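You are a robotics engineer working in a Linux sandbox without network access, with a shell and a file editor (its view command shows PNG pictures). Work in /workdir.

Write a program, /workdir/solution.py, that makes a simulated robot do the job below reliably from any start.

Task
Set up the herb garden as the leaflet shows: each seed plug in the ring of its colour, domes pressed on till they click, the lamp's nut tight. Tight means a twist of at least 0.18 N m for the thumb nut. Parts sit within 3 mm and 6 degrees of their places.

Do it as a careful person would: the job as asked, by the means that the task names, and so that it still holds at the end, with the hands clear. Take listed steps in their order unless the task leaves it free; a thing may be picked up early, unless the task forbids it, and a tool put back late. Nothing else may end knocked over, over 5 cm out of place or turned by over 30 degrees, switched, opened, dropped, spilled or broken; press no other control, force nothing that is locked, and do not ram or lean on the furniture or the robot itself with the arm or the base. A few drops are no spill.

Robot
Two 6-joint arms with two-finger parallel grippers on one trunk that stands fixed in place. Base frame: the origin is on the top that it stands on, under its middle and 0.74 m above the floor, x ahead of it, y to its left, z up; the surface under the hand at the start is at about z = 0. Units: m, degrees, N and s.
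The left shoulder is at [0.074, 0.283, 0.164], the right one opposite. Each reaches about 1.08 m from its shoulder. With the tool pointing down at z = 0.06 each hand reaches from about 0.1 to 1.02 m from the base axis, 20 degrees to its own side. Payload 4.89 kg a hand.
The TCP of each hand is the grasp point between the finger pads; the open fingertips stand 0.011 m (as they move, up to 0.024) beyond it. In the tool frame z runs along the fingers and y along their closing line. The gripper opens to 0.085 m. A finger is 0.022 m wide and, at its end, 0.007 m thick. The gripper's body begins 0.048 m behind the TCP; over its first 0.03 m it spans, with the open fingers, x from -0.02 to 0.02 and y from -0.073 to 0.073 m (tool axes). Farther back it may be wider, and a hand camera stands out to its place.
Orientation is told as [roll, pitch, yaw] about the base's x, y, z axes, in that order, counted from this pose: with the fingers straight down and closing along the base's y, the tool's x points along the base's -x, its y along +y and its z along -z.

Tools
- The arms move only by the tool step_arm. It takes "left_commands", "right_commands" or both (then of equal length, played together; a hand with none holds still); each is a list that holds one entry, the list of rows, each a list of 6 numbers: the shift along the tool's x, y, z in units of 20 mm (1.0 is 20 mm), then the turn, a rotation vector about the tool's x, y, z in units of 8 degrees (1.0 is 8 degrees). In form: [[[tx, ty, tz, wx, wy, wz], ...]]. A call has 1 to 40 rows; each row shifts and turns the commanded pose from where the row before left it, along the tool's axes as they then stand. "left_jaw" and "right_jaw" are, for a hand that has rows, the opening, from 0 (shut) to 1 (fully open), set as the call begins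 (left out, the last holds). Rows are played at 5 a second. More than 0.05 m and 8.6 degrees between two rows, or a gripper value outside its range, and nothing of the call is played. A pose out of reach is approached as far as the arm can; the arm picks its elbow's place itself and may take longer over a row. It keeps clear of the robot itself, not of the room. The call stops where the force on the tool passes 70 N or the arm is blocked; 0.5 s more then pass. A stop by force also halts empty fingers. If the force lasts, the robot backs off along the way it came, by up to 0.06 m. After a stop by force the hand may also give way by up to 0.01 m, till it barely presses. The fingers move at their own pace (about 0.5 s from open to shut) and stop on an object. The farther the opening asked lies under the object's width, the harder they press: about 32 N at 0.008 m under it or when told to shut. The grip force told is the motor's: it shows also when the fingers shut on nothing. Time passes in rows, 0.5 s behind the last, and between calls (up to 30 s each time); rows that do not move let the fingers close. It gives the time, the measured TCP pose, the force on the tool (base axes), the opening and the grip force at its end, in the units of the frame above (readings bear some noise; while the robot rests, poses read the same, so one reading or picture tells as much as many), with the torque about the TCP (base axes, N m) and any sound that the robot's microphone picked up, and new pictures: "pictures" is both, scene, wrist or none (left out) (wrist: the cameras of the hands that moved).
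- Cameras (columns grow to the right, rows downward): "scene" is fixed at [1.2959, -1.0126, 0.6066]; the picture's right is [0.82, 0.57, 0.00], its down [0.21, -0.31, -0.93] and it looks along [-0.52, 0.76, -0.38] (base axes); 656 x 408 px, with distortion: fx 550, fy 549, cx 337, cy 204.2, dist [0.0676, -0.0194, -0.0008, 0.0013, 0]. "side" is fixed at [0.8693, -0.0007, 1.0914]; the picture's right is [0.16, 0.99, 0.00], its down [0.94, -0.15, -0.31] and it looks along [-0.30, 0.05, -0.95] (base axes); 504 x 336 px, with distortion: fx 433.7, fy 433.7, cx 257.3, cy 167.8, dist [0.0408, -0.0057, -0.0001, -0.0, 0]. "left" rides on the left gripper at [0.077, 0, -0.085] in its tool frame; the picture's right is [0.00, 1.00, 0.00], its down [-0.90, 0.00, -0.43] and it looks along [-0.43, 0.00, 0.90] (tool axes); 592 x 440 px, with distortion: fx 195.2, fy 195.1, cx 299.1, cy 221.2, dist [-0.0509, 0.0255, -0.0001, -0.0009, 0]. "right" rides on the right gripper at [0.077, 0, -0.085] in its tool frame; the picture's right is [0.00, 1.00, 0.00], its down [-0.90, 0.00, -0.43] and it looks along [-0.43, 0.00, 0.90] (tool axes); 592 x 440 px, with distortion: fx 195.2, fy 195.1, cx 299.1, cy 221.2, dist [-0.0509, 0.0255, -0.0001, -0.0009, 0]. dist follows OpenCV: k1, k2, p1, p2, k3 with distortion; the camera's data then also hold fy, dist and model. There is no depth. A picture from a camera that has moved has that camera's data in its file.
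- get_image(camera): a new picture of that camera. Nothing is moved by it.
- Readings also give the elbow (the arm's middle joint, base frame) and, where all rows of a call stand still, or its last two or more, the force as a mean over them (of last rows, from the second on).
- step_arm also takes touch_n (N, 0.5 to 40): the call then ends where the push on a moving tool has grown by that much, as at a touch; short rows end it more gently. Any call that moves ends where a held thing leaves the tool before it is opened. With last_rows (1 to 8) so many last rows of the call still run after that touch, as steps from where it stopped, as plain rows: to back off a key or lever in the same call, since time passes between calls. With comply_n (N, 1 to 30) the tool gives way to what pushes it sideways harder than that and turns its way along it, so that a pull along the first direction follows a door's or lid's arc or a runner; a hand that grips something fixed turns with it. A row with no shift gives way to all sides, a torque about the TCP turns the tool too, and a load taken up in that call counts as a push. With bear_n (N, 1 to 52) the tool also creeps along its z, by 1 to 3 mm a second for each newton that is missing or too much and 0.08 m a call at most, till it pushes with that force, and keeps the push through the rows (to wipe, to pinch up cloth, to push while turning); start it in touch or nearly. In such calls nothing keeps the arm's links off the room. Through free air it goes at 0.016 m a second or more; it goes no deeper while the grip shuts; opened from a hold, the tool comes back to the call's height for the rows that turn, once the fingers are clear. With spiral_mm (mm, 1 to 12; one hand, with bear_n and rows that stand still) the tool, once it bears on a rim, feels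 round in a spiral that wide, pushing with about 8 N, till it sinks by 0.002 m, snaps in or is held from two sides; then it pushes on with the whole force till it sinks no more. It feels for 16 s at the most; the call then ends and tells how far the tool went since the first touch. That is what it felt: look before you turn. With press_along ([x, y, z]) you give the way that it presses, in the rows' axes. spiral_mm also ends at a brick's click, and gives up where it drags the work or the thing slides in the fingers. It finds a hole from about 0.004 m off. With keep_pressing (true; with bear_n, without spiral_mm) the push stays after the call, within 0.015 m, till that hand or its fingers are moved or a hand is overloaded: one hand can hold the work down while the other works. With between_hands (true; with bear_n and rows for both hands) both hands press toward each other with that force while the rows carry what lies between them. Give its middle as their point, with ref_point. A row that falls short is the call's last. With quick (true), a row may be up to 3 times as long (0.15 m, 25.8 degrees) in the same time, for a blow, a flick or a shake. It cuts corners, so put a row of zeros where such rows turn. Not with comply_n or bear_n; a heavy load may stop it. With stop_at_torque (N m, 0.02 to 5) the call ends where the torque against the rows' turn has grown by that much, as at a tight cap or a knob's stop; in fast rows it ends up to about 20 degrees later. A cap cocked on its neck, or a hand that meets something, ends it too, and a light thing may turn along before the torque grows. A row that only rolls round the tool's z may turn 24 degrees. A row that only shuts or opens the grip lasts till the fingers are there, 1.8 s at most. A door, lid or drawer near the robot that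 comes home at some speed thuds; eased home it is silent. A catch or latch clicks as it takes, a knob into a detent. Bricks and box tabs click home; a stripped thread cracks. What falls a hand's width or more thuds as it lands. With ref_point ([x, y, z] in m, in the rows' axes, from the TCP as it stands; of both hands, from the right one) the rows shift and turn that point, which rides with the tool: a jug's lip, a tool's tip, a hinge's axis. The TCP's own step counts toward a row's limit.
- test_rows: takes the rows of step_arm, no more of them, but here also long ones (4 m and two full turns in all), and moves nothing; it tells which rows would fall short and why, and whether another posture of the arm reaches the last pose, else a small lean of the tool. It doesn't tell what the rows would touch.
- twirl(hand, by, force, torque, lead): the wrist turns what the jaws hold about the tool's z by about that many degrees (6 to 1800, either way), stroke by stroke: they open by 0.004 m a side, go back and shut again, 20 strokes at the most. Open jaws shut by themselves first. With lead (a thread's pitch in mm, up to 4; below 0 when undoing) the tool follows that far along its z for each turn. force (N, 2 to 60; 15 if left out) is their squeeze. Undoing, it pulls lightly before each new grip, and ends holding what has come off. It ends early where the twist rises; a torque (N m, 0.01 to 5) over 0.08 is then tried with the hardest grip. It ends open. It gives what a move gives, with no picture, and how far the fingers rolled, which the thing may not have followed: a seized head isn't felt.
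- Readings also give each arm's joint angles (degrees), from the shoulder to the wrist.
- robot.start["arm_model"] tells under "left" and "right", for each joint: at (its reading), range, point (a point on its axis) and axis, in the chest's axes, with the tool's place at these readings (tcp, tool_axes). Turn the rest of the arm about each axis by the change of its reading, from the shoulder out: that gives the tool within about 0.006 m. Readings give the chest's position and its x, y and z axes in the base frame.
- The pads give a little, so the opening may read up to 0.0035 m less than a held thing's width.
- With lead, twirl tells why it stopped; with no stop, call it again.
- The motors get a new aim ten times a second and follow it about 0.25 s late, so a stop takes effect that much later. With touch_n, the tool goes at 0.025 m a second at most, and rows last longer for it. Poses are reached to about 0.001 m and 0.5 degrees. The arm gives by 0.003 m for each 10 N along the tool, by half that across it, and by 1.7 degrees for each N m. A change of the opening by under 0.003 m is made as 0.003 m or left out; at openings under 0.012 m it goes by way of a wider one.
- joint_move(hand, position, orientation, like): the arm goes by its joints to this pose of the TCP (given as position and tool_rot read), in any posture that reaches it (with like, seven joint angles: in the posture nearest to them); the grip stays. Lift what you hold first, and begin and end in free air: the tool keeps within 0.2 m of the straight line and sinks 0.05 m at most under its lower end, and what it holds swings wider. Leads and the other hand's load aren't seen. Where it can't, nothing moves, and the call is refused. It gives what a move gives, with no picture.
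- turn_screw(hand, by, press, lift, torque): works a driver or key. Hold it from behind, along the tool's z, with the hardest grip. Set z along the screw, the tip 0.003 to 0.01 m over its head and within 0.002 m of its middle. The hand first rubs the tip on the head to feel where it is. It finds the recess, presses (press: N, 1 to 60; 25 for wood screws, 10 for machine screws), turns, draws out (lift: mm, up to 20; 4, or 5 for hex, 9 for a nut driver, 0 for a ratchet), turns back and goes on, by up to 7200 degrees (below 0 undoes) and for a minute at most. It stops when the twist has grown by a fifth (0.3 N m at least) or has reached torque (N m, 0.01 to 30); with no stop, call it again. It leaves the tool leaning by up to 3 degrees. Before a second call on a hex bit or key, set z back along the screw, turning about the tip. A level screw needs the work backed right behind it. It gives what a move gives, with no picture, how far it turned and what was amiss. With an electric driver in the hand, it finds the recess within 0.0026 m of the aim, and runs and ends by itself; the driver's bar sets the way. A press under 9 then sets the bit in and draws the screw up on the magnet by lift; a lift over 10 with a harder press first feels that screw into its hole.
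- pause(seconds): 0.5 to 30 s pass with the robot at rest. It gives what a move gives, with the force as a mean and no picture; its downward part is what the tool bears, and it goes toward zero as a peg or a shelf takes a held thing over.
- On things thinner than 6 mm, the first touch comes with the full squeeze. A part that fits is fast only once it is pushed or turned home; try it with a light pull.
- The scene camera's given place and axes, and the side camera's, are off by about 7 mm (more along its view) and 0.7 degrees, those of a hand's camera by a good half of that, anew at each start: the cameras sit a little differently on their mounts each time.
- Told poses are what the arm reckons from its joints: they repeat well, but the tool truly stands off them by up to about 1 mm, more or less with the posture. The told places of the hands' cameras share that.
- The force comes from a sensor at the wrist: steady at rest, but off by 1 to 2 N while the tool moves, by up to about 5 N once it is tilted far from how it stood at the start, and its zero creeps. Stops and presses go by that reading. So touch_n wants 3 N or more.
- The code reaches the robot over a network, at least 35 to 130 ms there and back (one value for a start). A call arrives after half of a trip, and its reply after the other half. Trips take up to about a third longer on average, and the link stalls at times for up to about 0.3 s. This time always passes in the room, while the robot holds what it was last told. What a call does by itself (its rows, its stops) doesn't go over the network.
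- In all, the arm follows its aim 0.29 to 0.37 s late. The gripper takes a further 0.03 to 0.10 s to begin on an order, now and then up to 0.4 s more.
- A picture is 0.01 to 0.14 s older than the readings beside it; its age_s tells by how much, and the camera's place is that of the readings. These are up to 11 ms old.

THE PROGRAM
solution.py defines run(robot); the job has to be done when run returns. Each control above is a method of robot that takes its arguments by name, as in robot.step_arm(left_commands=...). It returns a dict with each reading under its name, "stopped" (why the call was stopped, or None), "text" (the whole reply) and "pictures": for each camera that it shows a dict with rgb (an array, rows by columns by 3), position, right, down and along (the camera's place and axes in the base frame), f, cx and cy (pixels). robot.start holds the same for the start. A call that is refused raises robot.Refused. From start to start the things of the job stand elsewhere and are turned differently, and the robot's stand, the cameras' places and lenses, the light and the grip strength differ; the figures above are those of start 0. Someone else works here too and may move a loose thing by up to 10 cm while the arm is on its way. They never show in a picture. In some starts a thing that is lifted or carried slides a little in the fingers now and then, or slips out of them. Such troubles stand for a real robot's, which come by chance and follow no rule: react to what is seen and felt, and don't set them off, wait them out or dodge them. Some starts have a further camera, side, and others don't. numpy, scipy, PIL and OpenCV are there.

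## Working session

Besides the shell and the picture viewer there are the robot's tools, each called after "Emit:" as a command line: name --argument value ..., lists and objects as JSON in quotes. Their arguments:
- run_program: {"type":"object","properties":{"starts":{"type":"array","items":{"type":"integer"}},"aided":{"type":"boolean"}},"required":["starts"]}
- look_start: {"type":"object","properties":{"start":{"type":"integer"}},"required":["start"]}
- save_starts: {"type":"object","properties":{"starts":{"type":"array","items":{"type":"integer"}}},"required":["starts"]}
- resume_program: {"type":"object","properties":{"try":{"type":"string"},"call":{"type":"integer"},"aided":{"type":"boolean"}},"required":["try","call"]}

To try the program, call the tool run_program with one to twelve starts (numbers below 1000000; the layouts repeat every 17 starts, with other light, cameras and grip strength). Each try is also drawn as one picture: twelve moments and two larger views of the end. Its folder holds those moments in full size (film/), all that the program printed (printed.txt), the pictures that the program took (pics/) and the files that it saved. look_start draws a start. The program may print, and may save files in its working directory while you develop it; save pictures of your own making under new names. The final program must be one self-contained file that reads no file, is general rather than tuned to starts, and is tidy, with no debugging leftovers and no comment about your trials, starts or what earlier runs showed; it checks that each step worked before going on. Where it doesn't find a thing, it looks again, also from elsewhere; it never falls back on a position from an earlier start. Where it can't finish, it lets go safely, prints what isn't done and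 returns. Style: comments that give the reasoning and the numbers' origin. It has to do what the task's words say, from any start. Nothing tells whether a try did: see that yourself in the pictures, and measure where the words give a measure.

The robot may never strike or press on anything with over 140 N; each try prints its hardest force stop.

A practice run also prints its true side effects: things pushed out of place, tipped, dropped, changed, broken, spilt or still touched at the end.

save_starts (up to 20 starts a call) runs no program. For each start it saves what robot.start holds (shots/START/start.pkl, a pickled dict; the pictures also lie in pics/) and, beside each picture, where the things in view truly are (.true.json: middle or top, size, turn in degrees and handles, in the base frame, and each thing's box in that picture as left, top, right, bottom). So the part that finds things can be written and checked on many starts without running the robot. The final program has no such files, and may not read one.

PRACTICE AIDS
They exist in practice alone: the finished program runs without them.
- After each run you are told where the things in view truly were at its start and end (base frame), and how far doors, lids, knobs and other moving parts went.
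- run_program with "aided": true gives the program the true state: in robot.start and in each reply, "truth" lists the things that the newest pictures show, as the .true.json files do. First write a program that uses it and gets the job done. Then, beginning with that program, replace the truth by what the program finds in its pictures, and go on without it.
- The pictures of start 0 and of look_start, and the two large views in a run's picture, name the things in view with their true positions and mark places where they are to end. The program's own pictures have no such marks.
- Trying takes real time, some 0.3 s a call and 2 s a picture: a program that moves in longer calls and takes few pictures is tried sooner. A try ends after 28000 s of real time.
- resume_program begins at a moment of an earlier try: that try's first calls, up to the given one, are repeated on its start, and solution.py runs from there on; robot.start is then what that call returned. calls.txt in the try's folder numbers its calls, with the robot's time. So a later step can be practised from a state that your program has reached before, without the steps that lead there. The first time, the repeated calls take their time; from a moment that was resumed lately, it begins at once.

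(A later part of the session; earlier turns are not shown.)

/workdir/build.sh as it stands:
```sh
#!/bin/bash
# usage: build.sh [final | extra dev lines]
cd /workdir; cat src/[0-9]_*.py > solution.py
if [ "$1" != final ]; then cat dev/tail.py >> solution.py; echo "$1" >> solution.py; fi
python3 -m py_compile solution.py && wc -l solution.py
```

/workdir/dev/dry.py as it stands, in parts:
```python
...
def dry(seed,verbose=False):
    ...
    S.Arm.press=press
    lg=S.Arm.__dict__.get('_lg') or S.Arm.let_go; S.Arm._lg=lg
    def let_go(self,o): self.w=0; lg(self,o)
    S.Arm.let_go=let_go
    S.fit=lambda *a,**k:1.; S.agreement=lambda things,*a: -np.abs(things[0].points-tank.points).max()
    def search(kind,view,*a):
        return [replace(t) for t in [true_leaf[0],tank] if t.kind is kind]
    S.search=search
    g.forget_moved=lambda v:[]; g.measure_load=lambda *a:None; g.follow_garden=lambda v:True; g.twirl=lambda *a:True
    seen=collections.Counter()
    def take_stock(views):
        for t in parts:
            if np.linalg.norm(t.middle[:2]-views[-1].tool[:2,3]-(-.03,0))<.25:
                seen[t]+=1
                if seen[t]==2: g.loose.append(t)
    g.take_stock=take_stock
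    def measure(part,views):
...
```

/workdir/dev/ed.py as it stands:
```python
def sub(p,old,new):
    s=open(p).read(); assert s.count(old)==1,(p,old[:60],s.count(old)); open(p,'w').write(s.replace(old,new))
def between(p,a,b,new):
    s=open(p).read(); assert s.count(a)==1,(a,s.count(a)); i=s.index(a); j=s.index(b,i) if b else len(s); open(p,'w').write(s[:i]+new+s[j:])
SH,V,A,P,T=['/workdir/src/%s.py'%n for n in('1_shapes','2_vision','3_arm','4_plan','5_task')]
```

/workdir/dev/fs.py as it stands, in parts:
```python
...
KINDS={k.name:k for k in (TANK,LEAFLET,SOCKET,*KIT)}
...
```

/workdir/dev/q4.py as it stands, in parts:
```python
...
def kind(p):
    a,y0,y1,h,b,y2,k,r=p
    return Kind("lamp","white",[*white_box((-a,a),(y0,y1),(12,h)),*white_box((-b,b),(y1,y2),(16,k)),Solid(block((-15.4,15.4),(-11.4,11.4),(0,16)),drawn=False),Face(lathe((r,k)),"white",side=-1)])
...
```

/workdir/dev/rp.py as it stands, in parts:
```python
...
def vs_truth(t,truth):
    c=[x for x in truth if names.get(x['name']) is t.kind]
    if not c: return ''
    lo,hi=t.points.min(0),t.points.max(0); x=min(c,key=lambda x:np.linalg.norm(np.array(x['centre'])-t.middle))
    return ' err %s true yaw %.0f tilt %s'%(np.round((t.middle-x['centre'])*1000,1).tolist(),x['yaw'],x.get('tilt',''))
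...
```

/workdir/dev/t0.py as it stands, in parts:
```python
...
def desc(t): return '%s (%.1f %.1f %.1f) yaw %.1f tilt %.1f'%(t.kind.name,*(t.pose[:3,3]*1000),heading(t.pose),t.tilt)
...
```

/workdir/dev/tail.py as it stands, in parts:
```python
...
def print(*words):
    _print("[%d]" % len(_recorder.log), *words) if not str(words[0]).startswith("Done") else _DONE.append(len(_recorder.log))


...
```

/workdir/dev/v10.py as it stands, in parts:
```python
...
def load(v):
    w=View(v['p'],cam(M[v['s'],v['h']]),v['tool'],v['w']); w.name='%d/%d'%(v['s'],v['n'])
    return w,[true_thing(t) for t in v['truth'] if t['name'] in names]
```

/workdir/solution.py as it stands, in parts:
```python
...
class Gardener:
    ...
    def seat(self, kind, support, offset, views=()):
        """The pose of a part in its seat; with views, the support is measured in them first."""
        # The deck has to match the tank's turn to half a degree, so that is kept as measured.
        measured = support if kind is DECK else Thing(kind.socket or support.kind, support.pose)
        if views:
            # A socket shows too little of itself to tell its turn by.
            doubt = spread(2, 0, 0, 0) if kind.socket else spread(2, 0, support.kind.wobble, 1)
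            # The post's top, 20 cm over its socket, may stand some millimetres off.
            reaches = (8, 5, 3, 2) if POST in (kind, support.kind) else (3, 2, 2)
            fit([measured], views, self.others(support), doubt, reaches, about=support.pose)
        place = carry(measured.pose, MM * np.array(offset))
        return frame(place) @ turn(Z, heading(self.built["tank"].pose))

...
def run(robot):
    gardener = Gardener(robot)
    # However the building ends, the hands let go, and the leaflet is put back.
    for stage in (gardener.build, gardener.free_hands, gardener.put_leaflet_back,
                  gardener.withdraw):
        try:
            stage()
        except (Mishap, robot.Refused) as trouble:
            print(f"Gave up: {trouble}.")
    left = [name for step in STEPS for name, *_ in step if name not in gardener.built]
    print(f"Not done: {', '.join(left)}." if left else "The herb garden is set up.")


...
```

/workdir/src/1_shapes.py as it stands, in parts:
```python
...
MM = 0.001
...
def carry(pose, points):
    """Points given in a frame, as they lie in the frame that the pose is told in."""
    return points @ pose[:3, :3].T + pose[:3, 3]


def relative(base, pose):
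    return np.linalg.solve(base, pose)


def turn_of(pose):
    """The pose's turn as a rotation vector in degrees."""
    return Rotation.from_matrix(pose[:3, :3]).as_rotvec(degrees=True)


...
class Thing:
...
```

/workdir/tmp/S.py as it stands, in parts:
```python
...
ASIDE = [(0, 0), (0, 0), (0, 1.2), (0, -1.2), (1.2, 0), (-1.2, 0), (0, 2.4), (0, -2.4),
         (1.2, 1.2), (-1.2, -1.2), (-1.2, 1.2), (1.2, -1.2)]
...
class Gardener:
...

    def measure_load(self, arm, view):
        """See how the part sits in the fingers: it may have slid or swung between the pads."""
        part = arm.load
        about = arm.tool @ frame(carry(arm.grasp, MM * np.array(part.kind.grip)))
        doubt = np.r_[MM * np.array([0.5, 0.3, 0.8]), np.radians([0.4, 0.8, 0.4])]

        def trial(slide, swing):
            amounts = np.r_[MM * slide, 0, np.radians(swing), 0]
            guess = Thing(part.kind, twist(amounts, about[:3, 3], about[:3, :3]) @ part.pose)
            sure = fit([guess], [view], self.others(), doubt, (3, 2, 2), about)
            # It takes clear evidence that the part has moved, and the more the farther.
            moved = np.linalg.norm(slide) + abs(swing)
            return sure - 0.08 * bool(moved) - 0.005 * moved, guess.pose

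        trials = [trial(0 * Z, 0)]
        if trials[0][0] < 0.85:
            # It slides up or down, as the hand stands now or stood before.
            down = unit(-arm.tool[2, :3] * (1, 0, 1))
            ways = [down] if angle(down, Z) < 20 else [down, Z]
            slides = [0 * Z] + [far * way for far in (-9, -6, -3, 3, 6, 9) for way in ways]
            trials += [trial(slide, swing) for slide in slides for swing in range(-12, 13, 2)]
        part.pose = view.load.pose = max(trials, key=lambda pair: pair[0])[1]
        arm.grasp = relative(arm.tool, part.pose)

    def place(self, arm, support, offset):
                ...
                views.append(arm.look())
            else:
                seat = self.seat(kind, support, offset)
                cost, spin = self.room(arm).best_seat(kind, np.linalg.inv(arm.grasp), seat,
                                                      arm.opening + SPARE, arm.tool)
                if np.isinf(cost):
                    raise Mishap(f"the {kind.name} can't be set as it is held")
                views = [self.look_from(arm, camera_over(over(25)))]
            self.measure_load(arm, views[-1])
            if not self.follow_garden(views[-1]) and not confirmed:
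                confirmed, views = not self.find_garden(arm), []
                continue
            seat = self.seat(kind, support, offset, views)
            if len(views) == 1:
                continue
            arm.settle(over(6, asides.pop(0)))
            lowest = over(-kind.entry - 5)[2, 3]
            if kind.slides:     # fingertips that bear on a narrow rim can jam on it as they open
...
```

```bash
cd /workdir/dev && grep -n "def vs_truth" -A16 *.py | head -40; cat > q33.py <<'E'
"""measure_load decisions that said 'moved', against the truth"""
from fs import *
import glob,os
for d in sorted(sum((glob.glob('../runs/%s_*'%p) for p in sys.argv[1].split(',')),[])):
    try: F=pickle.load(open(d+'/fits.pkl','rb')); st,log=pickle.load(open(d+'/record.pkl','rb'))
    except Exception as e: continue
    G={}
    for f in F:
        if f['who']=='trial': G.setdefault(f['n'],[]).append(f)
    for n,g in G.items():
        if len(g)<2: continue
        k=KINDS[g[0]['before'][0][0]]; b0=g[0]['before'][0][1]; grip=MM*np.array(k.grip)
        def mv(f):
            b=f['before'][0][1]; return np.linalg.norm(carry(b,grip)-carry(b0,grip))/MM, np.linalg.norm(turn_of(relative(b0,b)))
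        sc=[f['sure']-.08*(sum(mv(f))>.1)-.005*sum(mv(f)) for f in g]; j=int(np.argmax(sc))
        if j and sum(mv(g[j]))>.1:
            T=log[n-1][2].get('truth',[]); a=Thing(k,g[0]['after'][0][1]); b=Thing(k,g[j]['after'][0][1])
            print(os.path.basename(d),n,k.name,'%.2f>%.2f slide %.0f swing %.0f'%(g[0]['sure'],g[j]['sure'],*mv(g[j])),'| stay tilt %.1f'%a.tilt,vs_truth(a,T),'| moved tilt %.1f'%b.tilt,vs_truth(b,T).split('true')[0])
E
python3 q33.py 022,023,024,025,026,027,028 | cut -c1-220
```

```text
rp.py:34:def vs_truth(t,truth):
rp.py-35-    c=[x for x in truth if names.get(x['name']) is t.kind]
rp.py-36-    if not c: return ''
rp.py-37-    lo,hi=t.points.min(0),t.points.max(0); x=min(c,key=lambda x:np.linalg.norm(np.array(x['centre'])-t.middle))
rp.py-38-    return ' err %s true yaw %.0f tilt %s'%(np.round((t.middle-x['centre'])*1000,1).tolist(),x['yaw'],x.get('tilt',''))
rp.py-39-FITS=[]
rp.py-40-def replay(run,upto=None,verbose=True,quiet_search=True):
rp.py-41-    R=Replay(run,upto); R.verbose=verbose; fit0,search0,look0,init0=S.fit,S.search,S.Arm.look,S.Arm.__init__; depth=[0]; R.arms=[]; R.views={}
rp.py-42-    def fit(things,views,others,doubt,*a,**k):
rp.py-43-        before=[replace(t) for t in things]; sure=fit0(things,views,others,doubt,*a,**k)
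rp.py-44-        if not depth[0]:
rp.py-45-            who=sys._getframe(1).f_code.co_name
rp.py-46-            FITS.append(dict(who=who,n=R.n,before=before,after=[replace(t) for t in things],views=list(views),others=[replace(t) for t in others],doubt=doubt,a=a,k=k,sure=sure,truth=R.truth))
rp.py-47-            if verbose and (who!='forget_moved' or sure<.55): print('  fit[%d] %s v%s %.2f %s moved %s%s%s'%(len(FITS)-1,who,[v.n for v in views],sure,desc(things[0]),np.round((things[0].middle-before[0].middle)*1000,1).tolist(),vs_truth(things[0],R.truth),' mount %s'%mdesc(k['camera']) if k.get('camera') else ''))
rp.py-48-        return sure
rp.py-49-    def search(kind,view,*a,**k):
rp.py-50-        depth[0]+=1; res=search0(kind,view,*a,**k); depth[0]-=1
022_start1005 188 orange plug 0.46>0.66 slide 3 swing 2 | stay tilt 0.3  err [-0.3, -0.0, 0.4] true yaw -66 tilt 2 | moved tilt 2.3  err [-2.9, -0.7, 2.0] 
022_start1012 246 dome 0.72>0.84 slide 6 swing 0 | stay tilt 0.3  err [-0.1, -0.2, -3.2] true yaw 127 tilt 0 | moved tilt 0.4  err [-1.3, -0.8, 0.0] 
022_start1012 268 dome 0.82>0.93 slide 0 swing 4 | stay tilt 0.3  err [-0.5, -0.3, -1.5] true yaw 126 tilt 0 | moved tilt 4.0  err [-0.4, -0.3, -1.1] 
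022_start1013 109 basket 0.76>0.90 slide 3 swing 2 | stay tilt 0.4  err [0.2, 0.0, -0.2] true yaw 103 tilt 1 | moved tilt 1.4  err [-0.8, -0.2, 1.3] 
022_start1013 269 orange plug 0.54>0.66 slide 0 swing 4 | stay tilt 0.4  err [0.3, -0.8, -1.0] true yaw 55 tilt 1 | moved tilt 3.3  err [-0.4, -0.4, -1.3] 
022_start1013 276 orange plug 0.56>0.66 slide 0 swing 2 | stay tilt 0.2  err [0.8, -0.5, -1.2] true yaw 55 tilt 2 | moved tilt 1.5  err [0.4, -0.2, -1.4] 
022_start1013 281 orange plug 0.58>0.68 slide 0 swing 2 | stay tilt 0.6  err [-0.0, -0.8, -0.7] true yaw 55 tilt 3 | moved tilt 1.3  err [-0.5, -0.3, -0.9] 
022_start1013 298 orange plug 0.47>0.61 slide 3 swing 0 | stay tilt 0.5  err [0.5, -1.3, -1.2] true yaw 55 tilt 3 | moved tilt 1.1  err [-0.6, -0.3, -0.9] 
022_start1013 310 orange plug 0.53>0.65 slide 0 swing 4 | stay tilt 0.6  err [0.3, -0.8, -0.5] true yaw 56 tilt 2 | moved tilt 2.9  err [-0.6, -0.0, -0.9] 
022_start1013 325 orange plug 0.51>0.64 slide 3 swing 0 | stay tilt 0.3  err [1.0, -0.6, -0.7] true yaw 56 tilt 3 | moved tilt 0.8  err [-0.2, 0.4, -0.4] 
022_start1013 347 orange plug 0.47>0.61 slide 0 swing 6 | stay tilt 0.3  err [0.0, -0.3, -1.1] true yaw 57 tilt 0 | moved tilt 5.6  err [-1.4, 1.0, -1.9] 
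022_start1013 372 orange plug 0.46>0.63 slide 0 swing 8 | stay tilt 0.4  err [0.9, -1.5, -0.9] true yaw 57 tilt 3 | moved tilt 7.6  err [-1.6, 0.7, -2.1] 
022_start1013 423 orange plug 0.55>0.67 slide 0 swing 4 | stay tilt 0.3  err [0.5, -0.0, -0.9] true yaw 56 tilt 1 | moved tilt 3.3  err [-0.1, 0.5, -1.2] 
022_start1013 430 orange plug 0.54>0.64 slide 0 swing 2 | stay tilt 0.6  err [0.5, -0.8, -1.1] true yaw 56 tilt 2 | moved tilt 1.1  err [0.1, -0.4, -1.3] 
022_start1013 440 orange plug 0.51>0.64 slide 3 swing 0 | stay tilt 0.3  err [0.1, -1.4, -1.4] true yaw 56 tilt 2 | moved tilt 0.9  err [-1.1, -0.4, -1.1] 
022_start1013 456 orange plug 0.52>0.65 slide 0 swing 4 | stay tilt 0.2  err [0.7, -0.2, -1.0] true yaw 56 tilt 0 | moved tilt 3.0  err [-0.1, 0.4, -1.4] 
022_start1013 468 orange plug 0.56>0.68 slide 3 swing 0 | stay tilt 0.8  err [0.3, 0.0, -0.9] true yaw 57 tilt 3 | moved tilt 1.2  err [-1.0, 1.2, -0.3] 
022_start1013 483 orange plug 0.54>0.65 slide 0 swing 4 | stay tilt 0.2  err [-0.2, -0.6, -0.8] true yaw 57 tilt 1 | moved tilt 3.2  err [-1.0, 0.1, -1.2] 
022_start1013 500 orange plug 0.44>0.61 slide 0 swing 6 | stay tilt 0.2  err [0.8, -0.6, -0.9] true yaw 50 tilt 1 | moved tilt 5.0  err [-0.3, 0.4, -1.2] 
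022_start1013 512 orange plug 0.48>0.61 slide 0 swing 4 | stay tilt 0.4  err [1.6, -1.6, -2.0] true yaw 50 tilt 4 | moved tilt 3.8  err [0.3, -0.4, -2.7] 
022_start1013 537 orange plug 0.42>0.60 slide 3 swing 0 | stay tilt 0.6  err [1.5, -1.5, -1.5] true yaw 50 tilt 5 | moved tilt 1.1  err [0.3, -0.5, -1.2] 
022_start1013 542 orange plug 0.50>0.62 slide 0 swing 2 | stay tilt 0.8  err [1.9, -0.9, -1.3] true yaw 50 tilt 4 | moved tilt 1.1  err [1.4, -0.5, -1.6] 
022_start1013 552 orange plug 0.43>0.61 slide 0 swing 4 | stay tilt 0.3  err [1.1, -2.0, -1.6] true yaw 50 tilt 4 | moved tilt 4.0  err [-0.4, -0.7, -2.4] 
022_start1014 213 purple plug 0.59>0.70 slide 0 swing 4 | stay tilt 0.2  err [-0.0, 0.2, 0.3] true yaw 19 tilt 1 | moved tilt 3.2  err [-0.6, -0.8, -0.1] 
022_start1014 233 purple plug 0.57>0.67 slide 3 swing 0 | stay tilt 0.1  err [0.2, 1.0, -0.3] true yaw 20 tilt 1 | moved tilt 0.5  err [-0.7, -0.3, 0.1] 
022_start1014 446 dome 0.22>0.82 slide 9 swing 0 | stay tilt 0.4  err [0.3, -0.2, -3.4] true yaw 86 tilt 179 | moved tilt 0.6  err [0.1, -0.3, 5.2] 
022_start1014 567 dome 0.34>0.87 slide 9 swing 2 | stay tilt 0.1  err [0.5, -0.5, -0.8] true yaw 86 tilt 179 | moved tilt 2.5  err [-0.4, -0.7, 6.6] 
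022_start1014 785 dome 0.33>0.88 slide 9 swing 8 | stay tilt 0.7  err [-0.2, -0.4, -5.4] true yaw 86 tilt 178 | moved tilt 8.6  err [0.4, -0.3, 6.1] 
022_start1015 138 basket 0.71>0.82 slide 3 swing 2 | stay tilt 0.1  err [-2.2, 1.4, 0.4] true yaw 49 tilt 1 | moved tilt 2.2  err [-2.7, 2.5, -0.2] 
022_start1015 307 basket 0.73>0.85 slide 0 swing 2 | stay tilt 0.1  err [-1.0, 3.5, -0.2] true yaw 44 tilt 0 | moved tilt 1.3  err [-0.9, 3.4, -0.4] 
022_start1015 378 basket 0.66>0.76 slide 0 swing 2 | stay tilt 0.1  err [-0.9, 2.1, -0.1] true yaw 44 tilt 0 | moved tilt 1.7  err [-0.9, 2.0, -0.4] 
022_start1015 550 basket 0.66>0.78 slide 0 swing 4 | stay tilt 0.3  err [-1.0, 3.3, -0.1] true yaw 41 tilt 1 | moved tilt 3.1  err [-0.9, 2.9, -0.4] 
022_start1015 632 basket 0.67>0.78 slide 0 swing 4 | stay tilt 0.3  err [-1.0, 3.7, 0.1] true yaw 41 tilt 1 | moved tilt 3.5  err [-0.8, 3.3, -0.4] 
023_start1015 117 basket 0.80>0.94 slide 0 swing 6 | stay tilt 0.2  err [0.6, 0.0, 1.2] true yaw 84 tilt 0 | moved tilt 6.0  err [0.9, 1.4, 0.4] 
023_start1016 76 basket 0.54>0.90 slide 3 swing 0 | stay tilt 0.3  err [-0.1, 0.4, -2.9] true yaw 129 tilt 0 | moved tilt 0.8  err [-0.5, 0.1, -0.4] 
023_start1016 115 basket 0.77>0.96 slide 0 swing 6 | stay tilt 0.2  err [-0.5, 0.5, 1.1] true yaw 54 tilt 0 | moved tilt 5.8  err [0.8, 0.9, 0.3] 
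023_start1017 221 dome 0.75>0.88 slide 3 swing 2 | stay tilt 0.3  err [1.1, 0.3, -0.2] true yaw 154 tilt 0 | moved tilt 2.4  err [0.6, -0.2, 1.2] 
023_start1017 259 dome 0.75>0.87 slide 0 swing 6 | stay tilt 0.3  err [0.6, -0.5, -1.2] true yaw 105 tilt 0 | moved tilt 6.0  err [0.9, -0.4, -0.3] 
023_start1018 260 dome 0.34>0.59 slide 3 swing 12 | stay tilt 0.1  err [1.2, 2.2, -0.4] true yaw -163 tilt 21 | moved tilt 12.3  err [1.3, 2.6, -2.1] 
023_start1018 282 post 0.67>0.88 slide 3 swing 2 | stay tilt 0.5  err [2.1, -0.0, 0.5] true yaw -92 tilt 3 | moved tilt 2.5  err [-1.6, 0.1, -1.1] 
024_start1014 248 dome 0.70>0.84 slide 0 swing 6 | stay tilt 0.5  err [-0.9, -0.3, -1.3] true yaw 129 tilt 0 | moved tilt 6.3  err [-0.7, -0.2, -0.6] 
024_start1014 285 dome 0.65>0.93 slide 0 swing 8 | stay tilt 0.3  err [0.5, 0.5, -1.3] true yaw 171 tilt 1 | moved tilt 7.8  err [0.4, 0.5, -2.9] 
024_start1016 168 basket 0.73>0.96 slide 0 swing 8 | stay tilt 0.2  err [-0.0, -0.4, 1.4] true yaw 121 tilt 0 | moved tilt 7.8  err [-0.7, 1.4, 0.6] 
024_start1023 294 post 0.47>0.85 slide 6 swing 6 | stay tilt 1.3  err [7.2, 0.9, 2.2] true yaw -91 tilt 6 | moved tilt 5.7  err [-1.2, 0.7, -1.0] 
024_start1025 266 dome 0.73>0.84 slide 0 swing 6 | stay tilt 0.3  err [-0.8, 0.7, 0.7] true yaw 33 tilt 1 | moved tilt 5.6  err [-1.1, 0.8, 0.6] 
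024_start1025 268 dome 0.80>0.92 slide 0 swing 4 | stay tilt 0.7  err [-1.6, 1.1, 0.6] true yaw 33 tilt 5 | moved tilt 3.8  err [-1.4, 1.0, 0.7] 
024_start1025 289 post 0.76>0.92 slide 0 swing 2 | stay tilt 0.4  err [0.2, 0.6, 1.1] true yaw 6 tilt 3 | moved tilt 2.9  err [0.4, -0.9, 1.2] 
024_start1026 129 basket 0.81>0.95 slide 3 swing 2 | stay tilt 0.6  err [0.0, 0.0, 0.2] true yaw 119 tilt 0 | moved tilt 1.6  err [-0.8, -0.5, 1.9] 
024_start1026 226 dome 0.80>0.91 slide 0 swing 4 | stay tilt 0.2  err [-0.5, -0.5, -1.0] true yaw 133 tilt 0 | moved tilt 3.6  err [-0.4, -0.5, -0.7] 
025_start1024 270 post 0.61>0.76 slide 9 swing 2 | stay tilt 0.2  err [1.2, 1.0, 2.4] true yaw -132 tilt 4 | moved tilt 1.7  err [-1.7, 8.5, 7.5] 
025_start1024 298 post 0.67>0.83 slide 6 swing 2 | stay tilt 1.3  err [2.3, 0.9, 24.7] true yaw -1 tilt 179 | moved tilt 1.6  err [0.8, 5.2, 28.4] 
025_start1024 314 post 0.64>0.77 slide 3 swing 4 | stay tilt 0.4  err [2.2, 0.4, 24.0] true yaw 23 tilt 180 | moved tilt 3.6  err [2.4, -0.1, 22.3] 
025_start1024 364 post 0.69>0.78 slide 0 swing 2 | stay tilt 0.3  err [2.5, -1.6, 23.1] true yaw 23 tilt 179 | moved tilt 1.8  err [2.3, -0.7, 23.1] 
025_start1024 395 post 0.69>0.79 slide 0 swing 2 | stay tilt 0.3  err [2.6, -2.1, 23.8] true yaw 22 tilt 179 | moved tilt 1.9  err [2.2, -1.2, 23.8] 
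025_start1024 401 post 0.75>0.87 slide 0 swing 2 | stay tilt 0.3  err [2.4, -0.6, 23.4] true yaw 23 tilt 177 | moved tilt 1.9  err [2.7, -1.2, 23.4] 
025_start1024 403 post 0.66>0.77 slide 3 swing 2 | stay tilt 0.1  err [3.2, -0.9, 23.8] true yaw 22 tilt 179 | moved tilt 1.6  err [2.0, 2.1, 25.6] 
025_start1024 433 post 0.71>0.82 slide 3 swing 2 | stay tilt 0.2  err [1.3, 0.5, 25.2] true yaw 22 tilt 179 | moved tilt 1.9  err [1.9, -0.8, 23.5] 
025_start1028 176 dome 0.73>0.86 slide 0 swing 8 | stay tilt 0.2  err [-0.9, 0.3, -1.2] true yaw 123 tilt 0 | moved tilt 7.9  err [-0.7, 0.4, -0.5] 
025_start1028 394 post 0.72>0.84 slide 0 swing 2 | stay tilt 0.4  err [2.1, 0.5, 0.6] true yaw 9 tilt 3 | moved tilt 2.0  err [0.9, 0.3, 0.5] 
025_start1028 402 post 0.72>0.84 slide 3 swing 2 | stay tilt 0.3  err [0.9, 0.5, 0.3] true yaw 9 tilt 5 | moved tilt 2.5  err [1.4, 0.6, -2.0] 
025_start1028 410 post 0.73>0.83 slide 3 swing 0 | stay tilt 0.5  err [2.1, 0.5, -2.1] true yaw 9 tilt 7 | moved tilt 1.0  err [1.1, 0.3, -5.3] 
025_start1028 418 post 0.71>0.83 slide 6 swing 0 | stay tilt 0.5  err [1.2, 0.5, -5.3] true yaw 9 tilt 7 | moved tilt 0.3  err [0.6, 0.4, -11.4] 
025_start1028 428 post 0.70>0.81 slide 3 swing 0 | stay tilt 0.4  err [1.6, -0.3, -10.9] true yaw 9 tilt 7 | moved tilt 0.8  err [0.7, -0.4, -14.0] 
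025_start1028 440 post 0.71>0.83 slide 0 swing 6 | stay tilt 0.4  err [0.8, -0.1, -13.8] true yaw 9 tilt 7 | moved tilt 6.8  err [4.0, 0.4, -13.5] 
025_start1028 447 post 0.71>0.84 slide 0 swing 4 | stay tilt 0.3  err [2.2, -0.3, -13.6] true yaw 8 tilt 1 | moved tilt 3.2  err [3.8, -0.0, -13.6] 
025_start1028 523 post 0.72>0.84 slide 6 swing 0 | stay tilt 0.1  err [-1.3, -0.1, -10.2] true yaw 8 tilt 1 | moved tilt 0.1  err [-1.4, -0.2, -16.2] 
025_start1028 534 post 0.71>0.83 slide 3 swing 0 | stay tilt 0.2  err [-0.7, -0.3, -16.2] true yaw 8 tilt 1 | moved tilt 1.0  err [-1.3, -0.4, -19.3] 
025_start1028 543 post 0.71>0.83 slide 6 swing 0 | stay tilt 0.3  err [-0.6, 0.0, -19.0] true yaw 8 tilt 1 | moved tilt 0.5  err [-1.1, -0.1, -25.1] 
025_start1028 554 post 0.70>0.87 slide 6 swing 4 | stay tilt 0.6  err [0.1, -0.9, -25.6] true yaw 8 tilt 2 | moved tilt 3.8  err [-5.4, -1.8, -21.0] 
025_start1028 575 post 0.72>0.84 slide 3 swing 0 | stay tilt 0.2  err [-3.4, -1.6, -20.9] true yaw 8 tilt 1 | moved tilt 1.1  err [-4.2, -1.8, -24.0] 
025_start1028 583 post 0.69>0.80 slide 0 swing 4 | stay tilt 0.5  err [-3.9, -0.9, -23.2] true yaw 8 tilt 1 | moved tilt 3.1  err [-2.3, -0.7, -23.2] 
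025_start1028 585 post 0.74>0.85 slide 3 swing 0 | stay tilt 0.1  err [-4.3, -1.4, -24.1] true yaw 8 tilt 3 | moved tilt 1.0  err [-5.0, -1.6, -27.2] 
025_start1028 607 post 0.35>0.62 slide 0 swing 4 | stay tilt 0.4  err [-4.3, -1.2, -26.9] true yaw 8 tilt 3 | moved tilt 3.6  err [-2.3, -1.8, -26.8] 
025_start1029 75 basket 0.77>0.91 slide 6 swing 0 | stay tilt 0.2  err [0.6, 0.8, -2.7] true yaw 127 tilt 0 | moved tilt 0.6  err [-0.6, 0.1, 0.7] 
025_start1029 253 post 0.71>0.92 slide 3 swing 6 | stay tilt 0.3  err [-1.8, -5.4, 1.4] true yaw 157 tilt 6 | moved tilt 6.5  err [0.1, 0.3, 0.1] 
025_start1031 195 dome 0.81>0.97 slide 0 swing 10 | stay tilt 0.2  err [-0.2, 0.2, -0.5] true yaw 115 tilt 0 | moved tilt 9.7  err [-0.2, 0.4, -0.1] 
025_start1032 121 basket 0.83>0.99 slide 0 swing 6 | stay tilt 0.1  err [0.3, 0.5, 0.8] true yaw 87 tilt 0 | moved tilt 5.8  err [0.6, 1.9, 0.1] 
026_start1016 145 basket 0.78>0.99 slide 0 swing 8 | stay tilt 0.2  err [0.3, 0.5, 0.6] true yaw 54 tilt 0 | moved tilt 7.8  err [2.2, 1.2, -0.3] 
026_start1028 205 dome 0.74>0.86 slide 3 swing 2 | stay tilt 0.1  err [-0.8, 0.1, -0.8] true yaw 119 tilt 0 | moved tilt 2.1  err [-1.4, -0.2, 0.7] 
026_start1033 105 basket 0.49>0.89 slide 6 swing 0 | stay tilt 0.1  err [0.1, 0.2, -2.7] true yaw 130 tilt 0 | moved tilt 0.8  err [-1.1, -0.0, 1.3] 
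026_start1033 129 basket 0.67>0.89 slide 0 swing 4 | stay tilt 0.2  err [-0.4, 1.1, 1.1] true yaw 119 tilt 1 | moved tilt 4.1  err [-0.3, 2.2, 0.8] 
026_start1036 79 basket 0.71>0.84 slide 3 swing 2 | stay tilt 0.9  err [1.0, -0.2, -3.8] true yaw 129 tilt 0 | moved tilt 1.8  err [0.3, -0.5, -1.3] 
026_start1036 316 lamp 0.61>0.92 slide 0 swing 2 | stay tilt 1.2  err [0.0, -1.1, 0.7] true yaw 8 tilt 5 | moved tilt 4.3  err [-0.1, -0.4, -0.4] 
026_start1037 76 basket 0.27>0.87 slide 6 swing 2 | stay tilt 0.5  err [0.2, 0.5, -6.7] true yaw 127 tilt 0 | moved tilt 0.5  err [-0.2, 0.6, -1.3] 
026_start1039 203 dome 0.79>0.89 slide 3 swing 0 | stay tilt 0.3  err [0.2, 0.2, -0.3] true yaw 138 tilt 0 | moved tilt 0.5  err [-0.4, -0.2, 0.9] 
026_start1041 103 basket 0.80>0.91 slide 3 swing 0 | stay tilt 0.4  err [-0.2, 0.4, 0.9] true yaw 105 tilt 0 | moved tilt 0.6  err [-0.9, 0.1, 2.3] 
026_start1041 117 basket 0.39>0.61 slide 3 swing 4 | stay tilt 0.6  err [2.0, 1.4, 1.2] true yaw 22 tilt 4 | moved tilt 4.9  err [3.2, 4.5, 1.3] 
026_start1041 136 basket 0.58>0.75 slide 3 swing 10 | stay tilt 0.2  err [3.4, 4.6, 1.6] true yaw 21 tilt 8 | moved tilt 9.8  err [1.4, 1.9, -0.8] 
027_start1033 113 basket 0.74>1.00 slide 0 swing 4 | stay tilt 0.2  err [0.6, -0.3, 0.2] true yaw 56 tilt 0 | moved tilt 3.8  err [1.5, 0.2, -0.2] 
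027_start1033 182 dome 0.75>0.86 slide 3 swing 2 | stay tilt 0.5  err [-0.8, -0.9, -0.0] true yaw 141 tilt 0 | moved tilt 2.5  err [-1.3, -1.3, 1.5] 
027_start1033 308 lamp 0.79>0.91 slide 0 swing 4 | stay tilt 3.1  err [0.6, 0.6, -0.0] true yaw -35 tilt 5 | moved tilt 4.4  err [0.8, 0.9, 0.8] 
027_start1043 115 basket 0.77>0.93 slide 3 swing 2 | stay tilt 0.8  err [0.8, 0.5, 0.2] true yaw 125 tilt 0 | moved tilt 1.8  err [0.0, 0.0, 1.9] 
027_start1043 186 dome 0.20>0.89 slide 3 swing 4 | stay tilt 0.4  err [-0.4, 0.3, -6.0] true yaw 131 tilt 0 | moved tilt 3.8  err [-0.1, 0.4, -1.6] 
027_start1043 280 post 0.69>0.82 slide 0 swing 6 | stay tilt 0.8  err [2.2, -4.3, 3.1] true yaw 27 tilt 6 | moved tilt 6.5  err [0.9, -1.9, 3.4] 
027_start1043 452 lamp 0.72>0.95 slide 0 swing 2 | stay tilt 1.9  err [1.2, -0.1, 0.1] true yaw -153 tilt 5 | moved tilt 3.9  err [1.6, -0.7, -0.2] 
027_start1045 218 dome 0.75>0.91 slide 3 swing 4 | stay tilt 0.3  err [-0.5, 0.2, -0.4] true yaw 134 tilt 0 | moved tilt 4.4  err [-1.1, -0.1, 1.2] 
027_start1050 112 basket 0.84>1.00 slide 3 swing 2 | stay tilt 0.1  err [0.4, 0.3, 1.4] true yaw 52 tilt 0 | moved tilt 1.9  err [0.2, 0.3, 3.1] 
027_start1051 198 dome 0.81>0.92 slide 3 swing 2 | stay tilt 0.2  err [0.3, 0.3, 0.0] true yaw 142 tilt 0 | moved tilt 2.0  err [-0.1, -0.1, 1.6] 
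028_start1043 91 basket 0.81>0.93 slide 3 swing 4 | stay tilt 0.2  err [0.3, 0.7, 0.5] true yaw 132 tilt 0 | moved tilt 4.1  err [-1.6, -0.3, 2.0] 
028_start1043 221 dome 0.65>0.82 slide 6 swing 0 | stay tilt 0.3  err [-0.4, -0.3, -1.9] true yaw 118 tilt 0 | moved tilt 0.4  err [-1.5, -1.2, 0.6] 
028_start1046 158 basket 0.61>0.73 slide 0 swing 4 | stay tilt 0.6  err [-0.2, -1.0, 0.4] true yaw 65 tilt 4 | moved tilt 3.9  err [-0.5, 0.1, -0.1] 
028_start1048 197 dome 0.67>0.81 slide 0 swing 8 | stay tilt 0.2  err [-0.6, 0.3, -0.6] true yaw 113 tilt 0 | moved tilt 8.1  err [-0.5, 0.2, -0.3] 
028_start1056 190 dome 0.81>0.93 slide 3 swing 0 | stay tilt 0.4  err [0.1, 0.5, -0.3] true yaw 121 tilt 0 | moved tilt 0.6  err [-0.6, 0.2, 0.9] 
028_start1058 214 dome 0.72>0.85 slide 0 swing 8 | stay tilt 0.4  err [-0.4, 0.1, -1.5] true yaw 132 tilt 0 | moved tilt 8.0  err [-0.1, 0.3, -0.5] 
028_start1060 177 dome 0.66>0.86 slide 3 swing 6 | stay tilt 0.6  err [1.2, 0.0, -2.9] true yaw 132 tilt 0 | moved tilt 5.6  err [0.8, -0.4, -0.9] 
```

```bash
cd /workdir/dev && python3 - <<'E'
from ed import *
sub(T,'''    def measure_load(self, arm, view):
        """See how the part sits in the fingers: it may have slid or swung between the pads."""
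''','''    def measure_load(self, arm, view, knocked):
        """See how the part sits in the fingers: it may have slid or swung between the pads."""
''')
sub(T,'''            trials += [trial(slide, swing) for slide in slides for swing in range(-12, 13, 2)]
''','''            # A round part's weight acts through the pads, so only a knock makes it swing.
            swings = range(-12, 13, 2) if knocked or not part.kind.round else (0,)
            trials += [trial(slide, swing) for slide in slides for swing in swings]
''')
sub(T,'''            self.measure_load(arm, views[-1])
''','''            self.measure_load(arm, views[-1], knocked=len(asides) < len(ASIDE))
''')
E
sed -i 's/g.measure_load=lambda \*a:None/g.measure_load=lambda *a,**k:None/' dry.py
cd .. && ./build.sh "" && cd dev && cat > q34.py <<'E'
"""last fits of each kind of measurement against the truth: outliers"""
from fs import *
import glob,os,re,collections
S_=collections.defaultdict(list)
for d in sorted(sum((glob.glob('../runs/%s_*'%p) for p in sys.argv[1].split(',')),[])):
    try: F=pickle.load(open(d+'/fits.pkl','rb')); st,log=pickle.load(open(d+'/record.pkl','rb'))
    except Exception as e: continue
    G={}
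    for f in F:
        if f['who'] in('measure','sits') and (len(f['views'])>1 or f['who']=='sits'): G[f['who'],f['n']]=f
    for (who,n),f in G.items():
        t=Thing(KINDS[f['after'][0][0]],f['after'][0][1]); s=vs_truth(t,log[n-1][2].get('truth',[]))
        if not s: continue
        e=np.array(eval(re.search(r'\[.*\]',s).group())); S_[who,t.kind.name.split()[-1]].append((np.hypot(*e[:2]),f['sure']))
        if np.hypot(*e[:2])>3.5 or f['sure']<.5: print(os.path.basename(d),who,n,'%.2f'%f['sure'],desc(t),s)
for k,v in sorted(S_.items()):
    v=np.array(v); print(k,len(v),'err pct50/95',np.percentile(v[:,0],[50,95]).round(1),'sure pct 1/5/50',np.percentile(v[:,1],[1,5,50]).round(2))
E
python3 q34.py 026,027,028 | cut -c1-200
```

```text
1965 solution.py
026_start1033 sits 92 0.11 basket (431.1 -13.2 44.1) yaw -35.5 tilt 0.0  err [-60.9, 268.8, 39.1] true yaw 93 tilt 0
026_start1033 sits 94 0.44 basket (431.1 -13.2 44.1) yaw -35.5 tilt 0.0  err [-60.9, 268.8, 39.1] true yaw 93 tilt 0
026_start1033 sits 96 0.42 basket (431.1 -13.2 44.1) yaw -35.5 tilt 0.0  err [-60.9, 268.8, 39.1] true yaw 93 tilt 0
026_start1033 sits 114 0.20 basket (499.5 -56.7 44.0) yaw -35.5 tilt 0.1  err [68.5, -44.7, -0.0] true yaw 128 tilt 0
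026_start1033 sits 116 0.43 basket (496.4 -58.6 44.0) yaw -35.5 tilt 0.0  err [65.4, -46.6, -0.0] true yaw 128 tilt 0
026_start1033 sits 118 0.30 basket (495.8 -55.1 44.0) yaw -35.5 tilt 0.1  err [64.8, -43.1, -0.0] true yaw 128 tilt 0
026_start1033 sits 138 0.19 basket (561.2 -101.7 43.8) yaw -35.5 tilt 0.1  err [64.2, -41.6, -0.2] true yaw 119 tilt 0
026_start1033 sits 140 0.41 basket (559.6 -100.3 43.8) yaw -35.5 tilt 0.2  err [62.5, -40.3, -0.2] true yaw 119 tilt 0
026_start1033 sits 142 0.50 basket (561.3 -105.4 43.8) yaw -35.5 tilt 0.0  err [64.3, -45.4, -0.2] true yaw 119 tilt 0
026_start1034 sits 90 0.08 basket (488.1 42.4 43.9) yaw -46.5 tilt 0.0  err [-73.9, 305.4, 38.9] true yaw 87 tilt 0
026_start1034 sits 92 0.47 basket (488.1 42.4 43.9) yaw -46.5 tilt 0.0  err [-73.9, 305.4, 38.9] true yaw 87 tilt 0
026_start1034 sits 94 0.48 basket (488.1 42.4 43.9) yaw -46.5 tilt 0.0  err [-73.9, 305.4, 38.9] true yaw 87 tilt 0
026_start1034 sits 114 0.18 basket (546.5 -13.5 44.0) yaw -46.5 tilt 0.1  err [58.5, -56.5, -0.0] true yaw 132 tilt 0
026_start1034 sits 116 0.49 basket (543.6 -16.2 44.0) yaw -46.5 tilt 0.0  err [55.6, -59.2, -0.0] true yaw 132 tilt 0
026_start1034 sits 118 0.33 basket (543.6 -16.2 44.0) yaw -46.5 tilt 0.0  err [55.6, -59.2, -0.0] true yaw 132 tilt 0
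026_start1034 sits 126 0.19 basket (547.0 -15.0 44.0) yaw -46.5 tilt 0.1  err [59.1, -57.9, -0.0] true yaw 132 tilt 0
026_start1034 sits 128 0.49 basket (543.6 -16.2 44.0) yaw -46.5 tilt 0.0  err [55.6, -59.2, -0.0] true yaw 132 tilt 0
026_start1034 sits 130 0.41 basket (542.0 -11.1 44.0) yaw -46.5 tilt 0.2  err [54.0, -54.0, -0.0] true yaw 132 tilt 0
026_start1034 sits 138 0.17 basket (547.3 -15.3 44.0) yaw -46.5 tilt 0.1  err [59.3, -58.3, -0.0] true yaw 132 tilt 0
026_start1034 sits 140 0.49 basket (543.6 -16.2 44.0) yaw -46.5 tilt 0.0  err [55.6, -59.2, -0.0] true yaw 132 tilt 0
026_start1034 sits 142 0.44 basket (542.5 -10.7 44.0) yaw -46.5 tilt 0.2  err [54.5, -53.6, -0.0] true yaw 132 tilt 0
026_start1034 sits 151 0.19 basket (547.3 -15.8 44.0) yaw -46.5 tilt 0.1  err [59.4, -58.8, -0.0] true yaw 132 tilt 0
026_start1034 sits 153 0.49 basket (543.6 -16.2 44.0) yaw -46.5 tilt 0.0  err [55.6, -59.2, -0.0] true yaw 132 tilt 0
026_start1034 sits 155 0.39 basket (542.1 -11.3 44.0) yaw -46.5 tilt 0.2  err [54.1, -54.2, -0.0] true yaw 132 tilt 0
026_start1034 sits 163 0.17 basket (547.1 -16.2 44.0) yaw -46.5 tilt 0.1  err [59.2, -59.2, -0.0] true yaw 132 tilt 0
026_start1034 sits 165 0.47 basket (543.6 -16.2 44.0) yaw -46.5 tilt 0.0  err [55.6, -59.2, -0.0] true yaw 132 tilt 0
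026_start1034 sits 167 0.39 basket (541.8 -11.3 44.0) yaw -46.5 tilt 0.2  err [53.7, -54.3, -0.0] true yaw 132 tilt 0
026_start1034 sits 177 0.19 basket (547.3 -15.7 44.0) yaw -46.5 tilt 0.1  err [59.4, -58.7, -0.0] true yaw 132 tilt 0
026_start1034 sits 179 0.46 basket (543.6 -16.2 44.0) yaw -46.5 tilt 0.0  err [55.6, -59.2, -0.0] true yaw 132 tilt 0
026_start1034 sits 181 0.45 basket (542.2 -11.1 44.0) yaw -46.5 tilt 0.2  err [54.2, -54.0, -0.0] true yaw 132 tilt 0
026_start1034 sits 189 0.18 basket (547.2 -15.4 44.0) yaw -46.5 tilt 0.1  err [59.3, -58.4, -0.0] true yaw 132 tilt 0
026_start1034 sits 191 0.42 basket (543.6 -16.2 44.0) yaw -46.5 tilt 0.0  err [55.6, -59.2, -0.0] true yaw 132 tilt 0
026_start1034 sits 193 0.47 basket (542.2 -10.9 44.0) yaw -46.5 tilt 0.2  err [54.1, -53.8, -0.0] true yaw 132 tilt 0
026_start1036 sits 267 0.22 post (516.6 -15.5 25.0) yaw 8.5 tilt 0.7  err [-21.5, -222.5, 119.5] true yaw 143 tilt 94
026_start1036 sits 269 0.15 post (516.4 -16.5 25.0) yaw 8.6 tilt 0.2  err [-22.5, -222.8, 119.5] true yaw 143 tilt 94
026_start1036 sits 271 0.14 post (516.4 -16.2 25.0) yaw 8.6 tilt 0.2  err [-22.7, -221.9, 119.5] true yaw 143 tilt 94
026_start1039 measure 281 0.38 lamp (304.0 182.5 0.0) yaw 69.2 tilt 0.0  err [0.0, 0.5, -3.6] true yaw 68 tilt 6
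026_start1040 sits 342 0.19 lamp (456.2 -120.2 214.0) yaw 89.9 tilt 2.9  err [-4.5, -0.3, -5.0] true yaw -90 tilt 166
027_start1034 sits 102 0.20 basket (486.3 37.6 44.0) yaw -46.5 tilt 0.2  err [-70.7, 330.6, 47.0] true yaw 61 tilt 78
027_start1034 sits 104 0.48 basket (486.8 41.8 44.0) yaw -46.6 tilt 0.0  err [-70.2, 334.8, 47.0] true yaw 61 tilt 78
027_start1034 sits 106 0.39 basket (486.8 41.8 44.0) yaw -46.6 tilt 0.0  err [-70.2, 334.8, 47.0] true yaw 61 tilt 78
027_start1043 measure 162 0.49 orange plug (611.9 220.4 5.0) yaw -0.6 tilt 0.0  err [-0.1, -0.6, -0.0] true yaw 90 tilt 0
027_start1043 measure 481 0.37 nut (612.1 353.2 5.0) yaw -0.4 tilt 0.0  err [0.1, -0.8, -0.0] true yaw 90 tilt 0
027_start1046 measure 82 0.40 deck (459.2 -203.6 5.0) yaw 129.4 tilt 0.0  err [0.2, -0.6, -9.5] true yaw 131 tilt 5
027_start1049 measure 240 0.75 post (496.6 326.9 21.7) yaw 5.8 tilt 91.1  err [3.2, -22.0, -2.5] true yaw -174 tilt 90
028_start1043 measure 256 0.76 post (506.3 338.3 3.8) yaw -147.8 tilt 88.2  err [12.3, -23.4, -13.6] true yaw -155 tilt 91
028_start1043 measure 268 0.75 post (400.3 -453.7 14.6) yaw 97.3 tilt 89.6  err [8.8, 19.9, -0.6] true yaw 32 tilt 90
028_start1043 measure 279 0.75 post (394.3 -444.4 18.3) yaw -111.3 tilt 91.1  err [10.4, 19.2, -1.0] true yaw -120 tilt 89
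028_start1043 measure 419 0.76 post (392.6 -445.3 18.3) yaw -93.2 tilt 90.6  err [10.3, 19.6, 0.0] true yaw -119 tilt 89
028_start1043 measure 430 0.75 post (393.8 -444.6 18.7) yaw -123.9 tilt 91.2  err [10.2, 18.9, -0.8] true yaw -120 tilt 89
028_start1043 measure 570 0.75 post (394.5 -446.1 18.3) yaw -125.0 tilt 91.5  err [10.9, 18.9, -1.8] true yaw -119 tilt 89
028_start1043 measure 726 0.74 post (393.4 -445.8 18.5) yaw -124.6 tilt 92.0  err [10.9, 19.2, -2.5] true yaw -119 tilt 89
028_start1043 measure 887 0.75 post (393.3 -446.1 17.9) yaw -122.8 tilt 92.0  err [10.1, 19.2, -3.0] true yaw -119 tilt 89
028_start1046 sits 108 0.25 basket (585.0 -61.2 43.8) yaw 157.0 tilt 0.2  err [39.1, 135.9, 42.8] true yaw 45 tilt 68
028_start1046 sits 110 0.36 basket (581.7 -63.9 43.8) yaw 157.0 tilt 0.0  err [35.7, 133.1, 42.8] true yaw 45 tilt 68
028_start1046 sits 112 0.34 basket (581.7 -63.9 43.8) yaw 157.0 tilt 0.0  err [35.7, 133.1, 42.8] true yaw 45 tilt 68
('measure', 'basket') 113 err pct50/95 [0.7 1.4] sure pct 1/5/50 [0.63 0.74 0.84]
('measure', 'deck') 46 err pct50/95 [0.7 1.3] sure pct 1/5/50 [0.59 0.85 0.93]
('measure', 'dome') 102 err pct50/95 [0.5 1.5] sure pct 1/5/50 [0.54 0.63 0.76]
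('measure', 'lamp') 42 err pct50/95 [0.8 1.9] sure pct 1/5/50 [0.44 0.53 0.91]
('measure', 'nut') 39 err pct50/95 [0.7 1.3] sure pct 1/5/50 [0.55 0.86 0.95]
('measure', 'plug') 103 err pct50/95 [0.5 1.2] sure pct 1/5/50 [0.5  0.79 0.97]
('measure', 'post') 81 err pct50/95 [ 0.9 21.8] sure pct 1/5/50 [0.73 0.75 0.95]
('sits', 'basket') 144 err pct50/95 [  1.  275.6] sure pct 1/5/50 [0.13 0.19 0.84]
('sits', 'deck') 36 err pct50/95 [0.7 1.3] sure pct 1/5/50 [0.86 0.88 0.96]
('sits', 'dome') 102 err pct50/95 [0.6 1.4] sure pct 1/5/50 [0.9  0.9  0.96]
('sits', 'lamp') 33 err pct50/95 [0.9 2.6] sure pct 1/5/50 [0.37 0.76 0.91]
('sits', 'nut') 31 err pct50/95 [0.6 1.5] sure pct 1/5/50 [0.83 0.88 0.95]
('sits', 'plug') 102 err pct50/95 [0.7 1.5] sure pct 1/5/50 [0.96 0.98 1.  ]
('sits', 'post') 35 err pct50/95 [  0.7 223.2] sure pct 1/5/50 [0.14 0.2  0.95]
```

```bash
cd /workdir/dev && python3 - <<'E'
from ed import *
sub(T,'''            # The post's top, 20 cm over its socket, may stand some millimetres off.
''','''            # Socket and post stand far from the tank's middle, so they may be farther off.
''')
sub(T,'''        except (Mishap, robot.Refused) as trouble:
            print(f"Gave up: {trouble}.")
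''','''        except Exception as trouble:
            print(f"Gave up: {trouble}.")
''')
E
cd /workdir && awk 'length>100' src/*.py; ./build.sh "" && cd dev && (python3 dry.py '[0,13]' & python3 dry.py '[12,40]'; wait); cd .. && rm -rf tmp/src_029 && cp -r src tmp/src_029 && ./build.sh final && python3 -m pyflakes solution.py 2>&1 | head; tail -16 solution.py
```

```text
1965 solution.py
0 None rows 2019 52s LEAF {'The herb garden is set up.': 1}
12 None rows 2043 58s LEAF {"Looking from elsewhere: the right arm can't get there.": 1, 'The herb garden is set up.': 1}
40 ('dome', [0.06, -0.03]) rows 2044 49s LEAF {'The herb garden is set up.': 1}
13 None rows 2147 56s LEAF {'The post has to be tried again: the post could not be taken as it lay.': 1, 'The herb garden is set up.': 1}
1890 solution.py
python3.13: No module named pyflakes
    def withdraw(self):
        for arm in (self.right, self.left):
            self.park(arm)


def run(robot):
    gardener = Gardener(robot)
    # However the building ends, the hands let go, and the leaflet is put back.
    for stage in (gardener.build, gardener.free_hands, gardener.put_leaflet_back,
                  gardener.withdraw):
        try:
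            stage()
        except Exception as trouble:
            print(f"Gave up: {trouble}.")
    left = [name for step in STEPS for name, *_ in step if name not in gardener.built]
    print(f"Not done: {', '.join(left)}." if left else "The herb garden is set up.")
```

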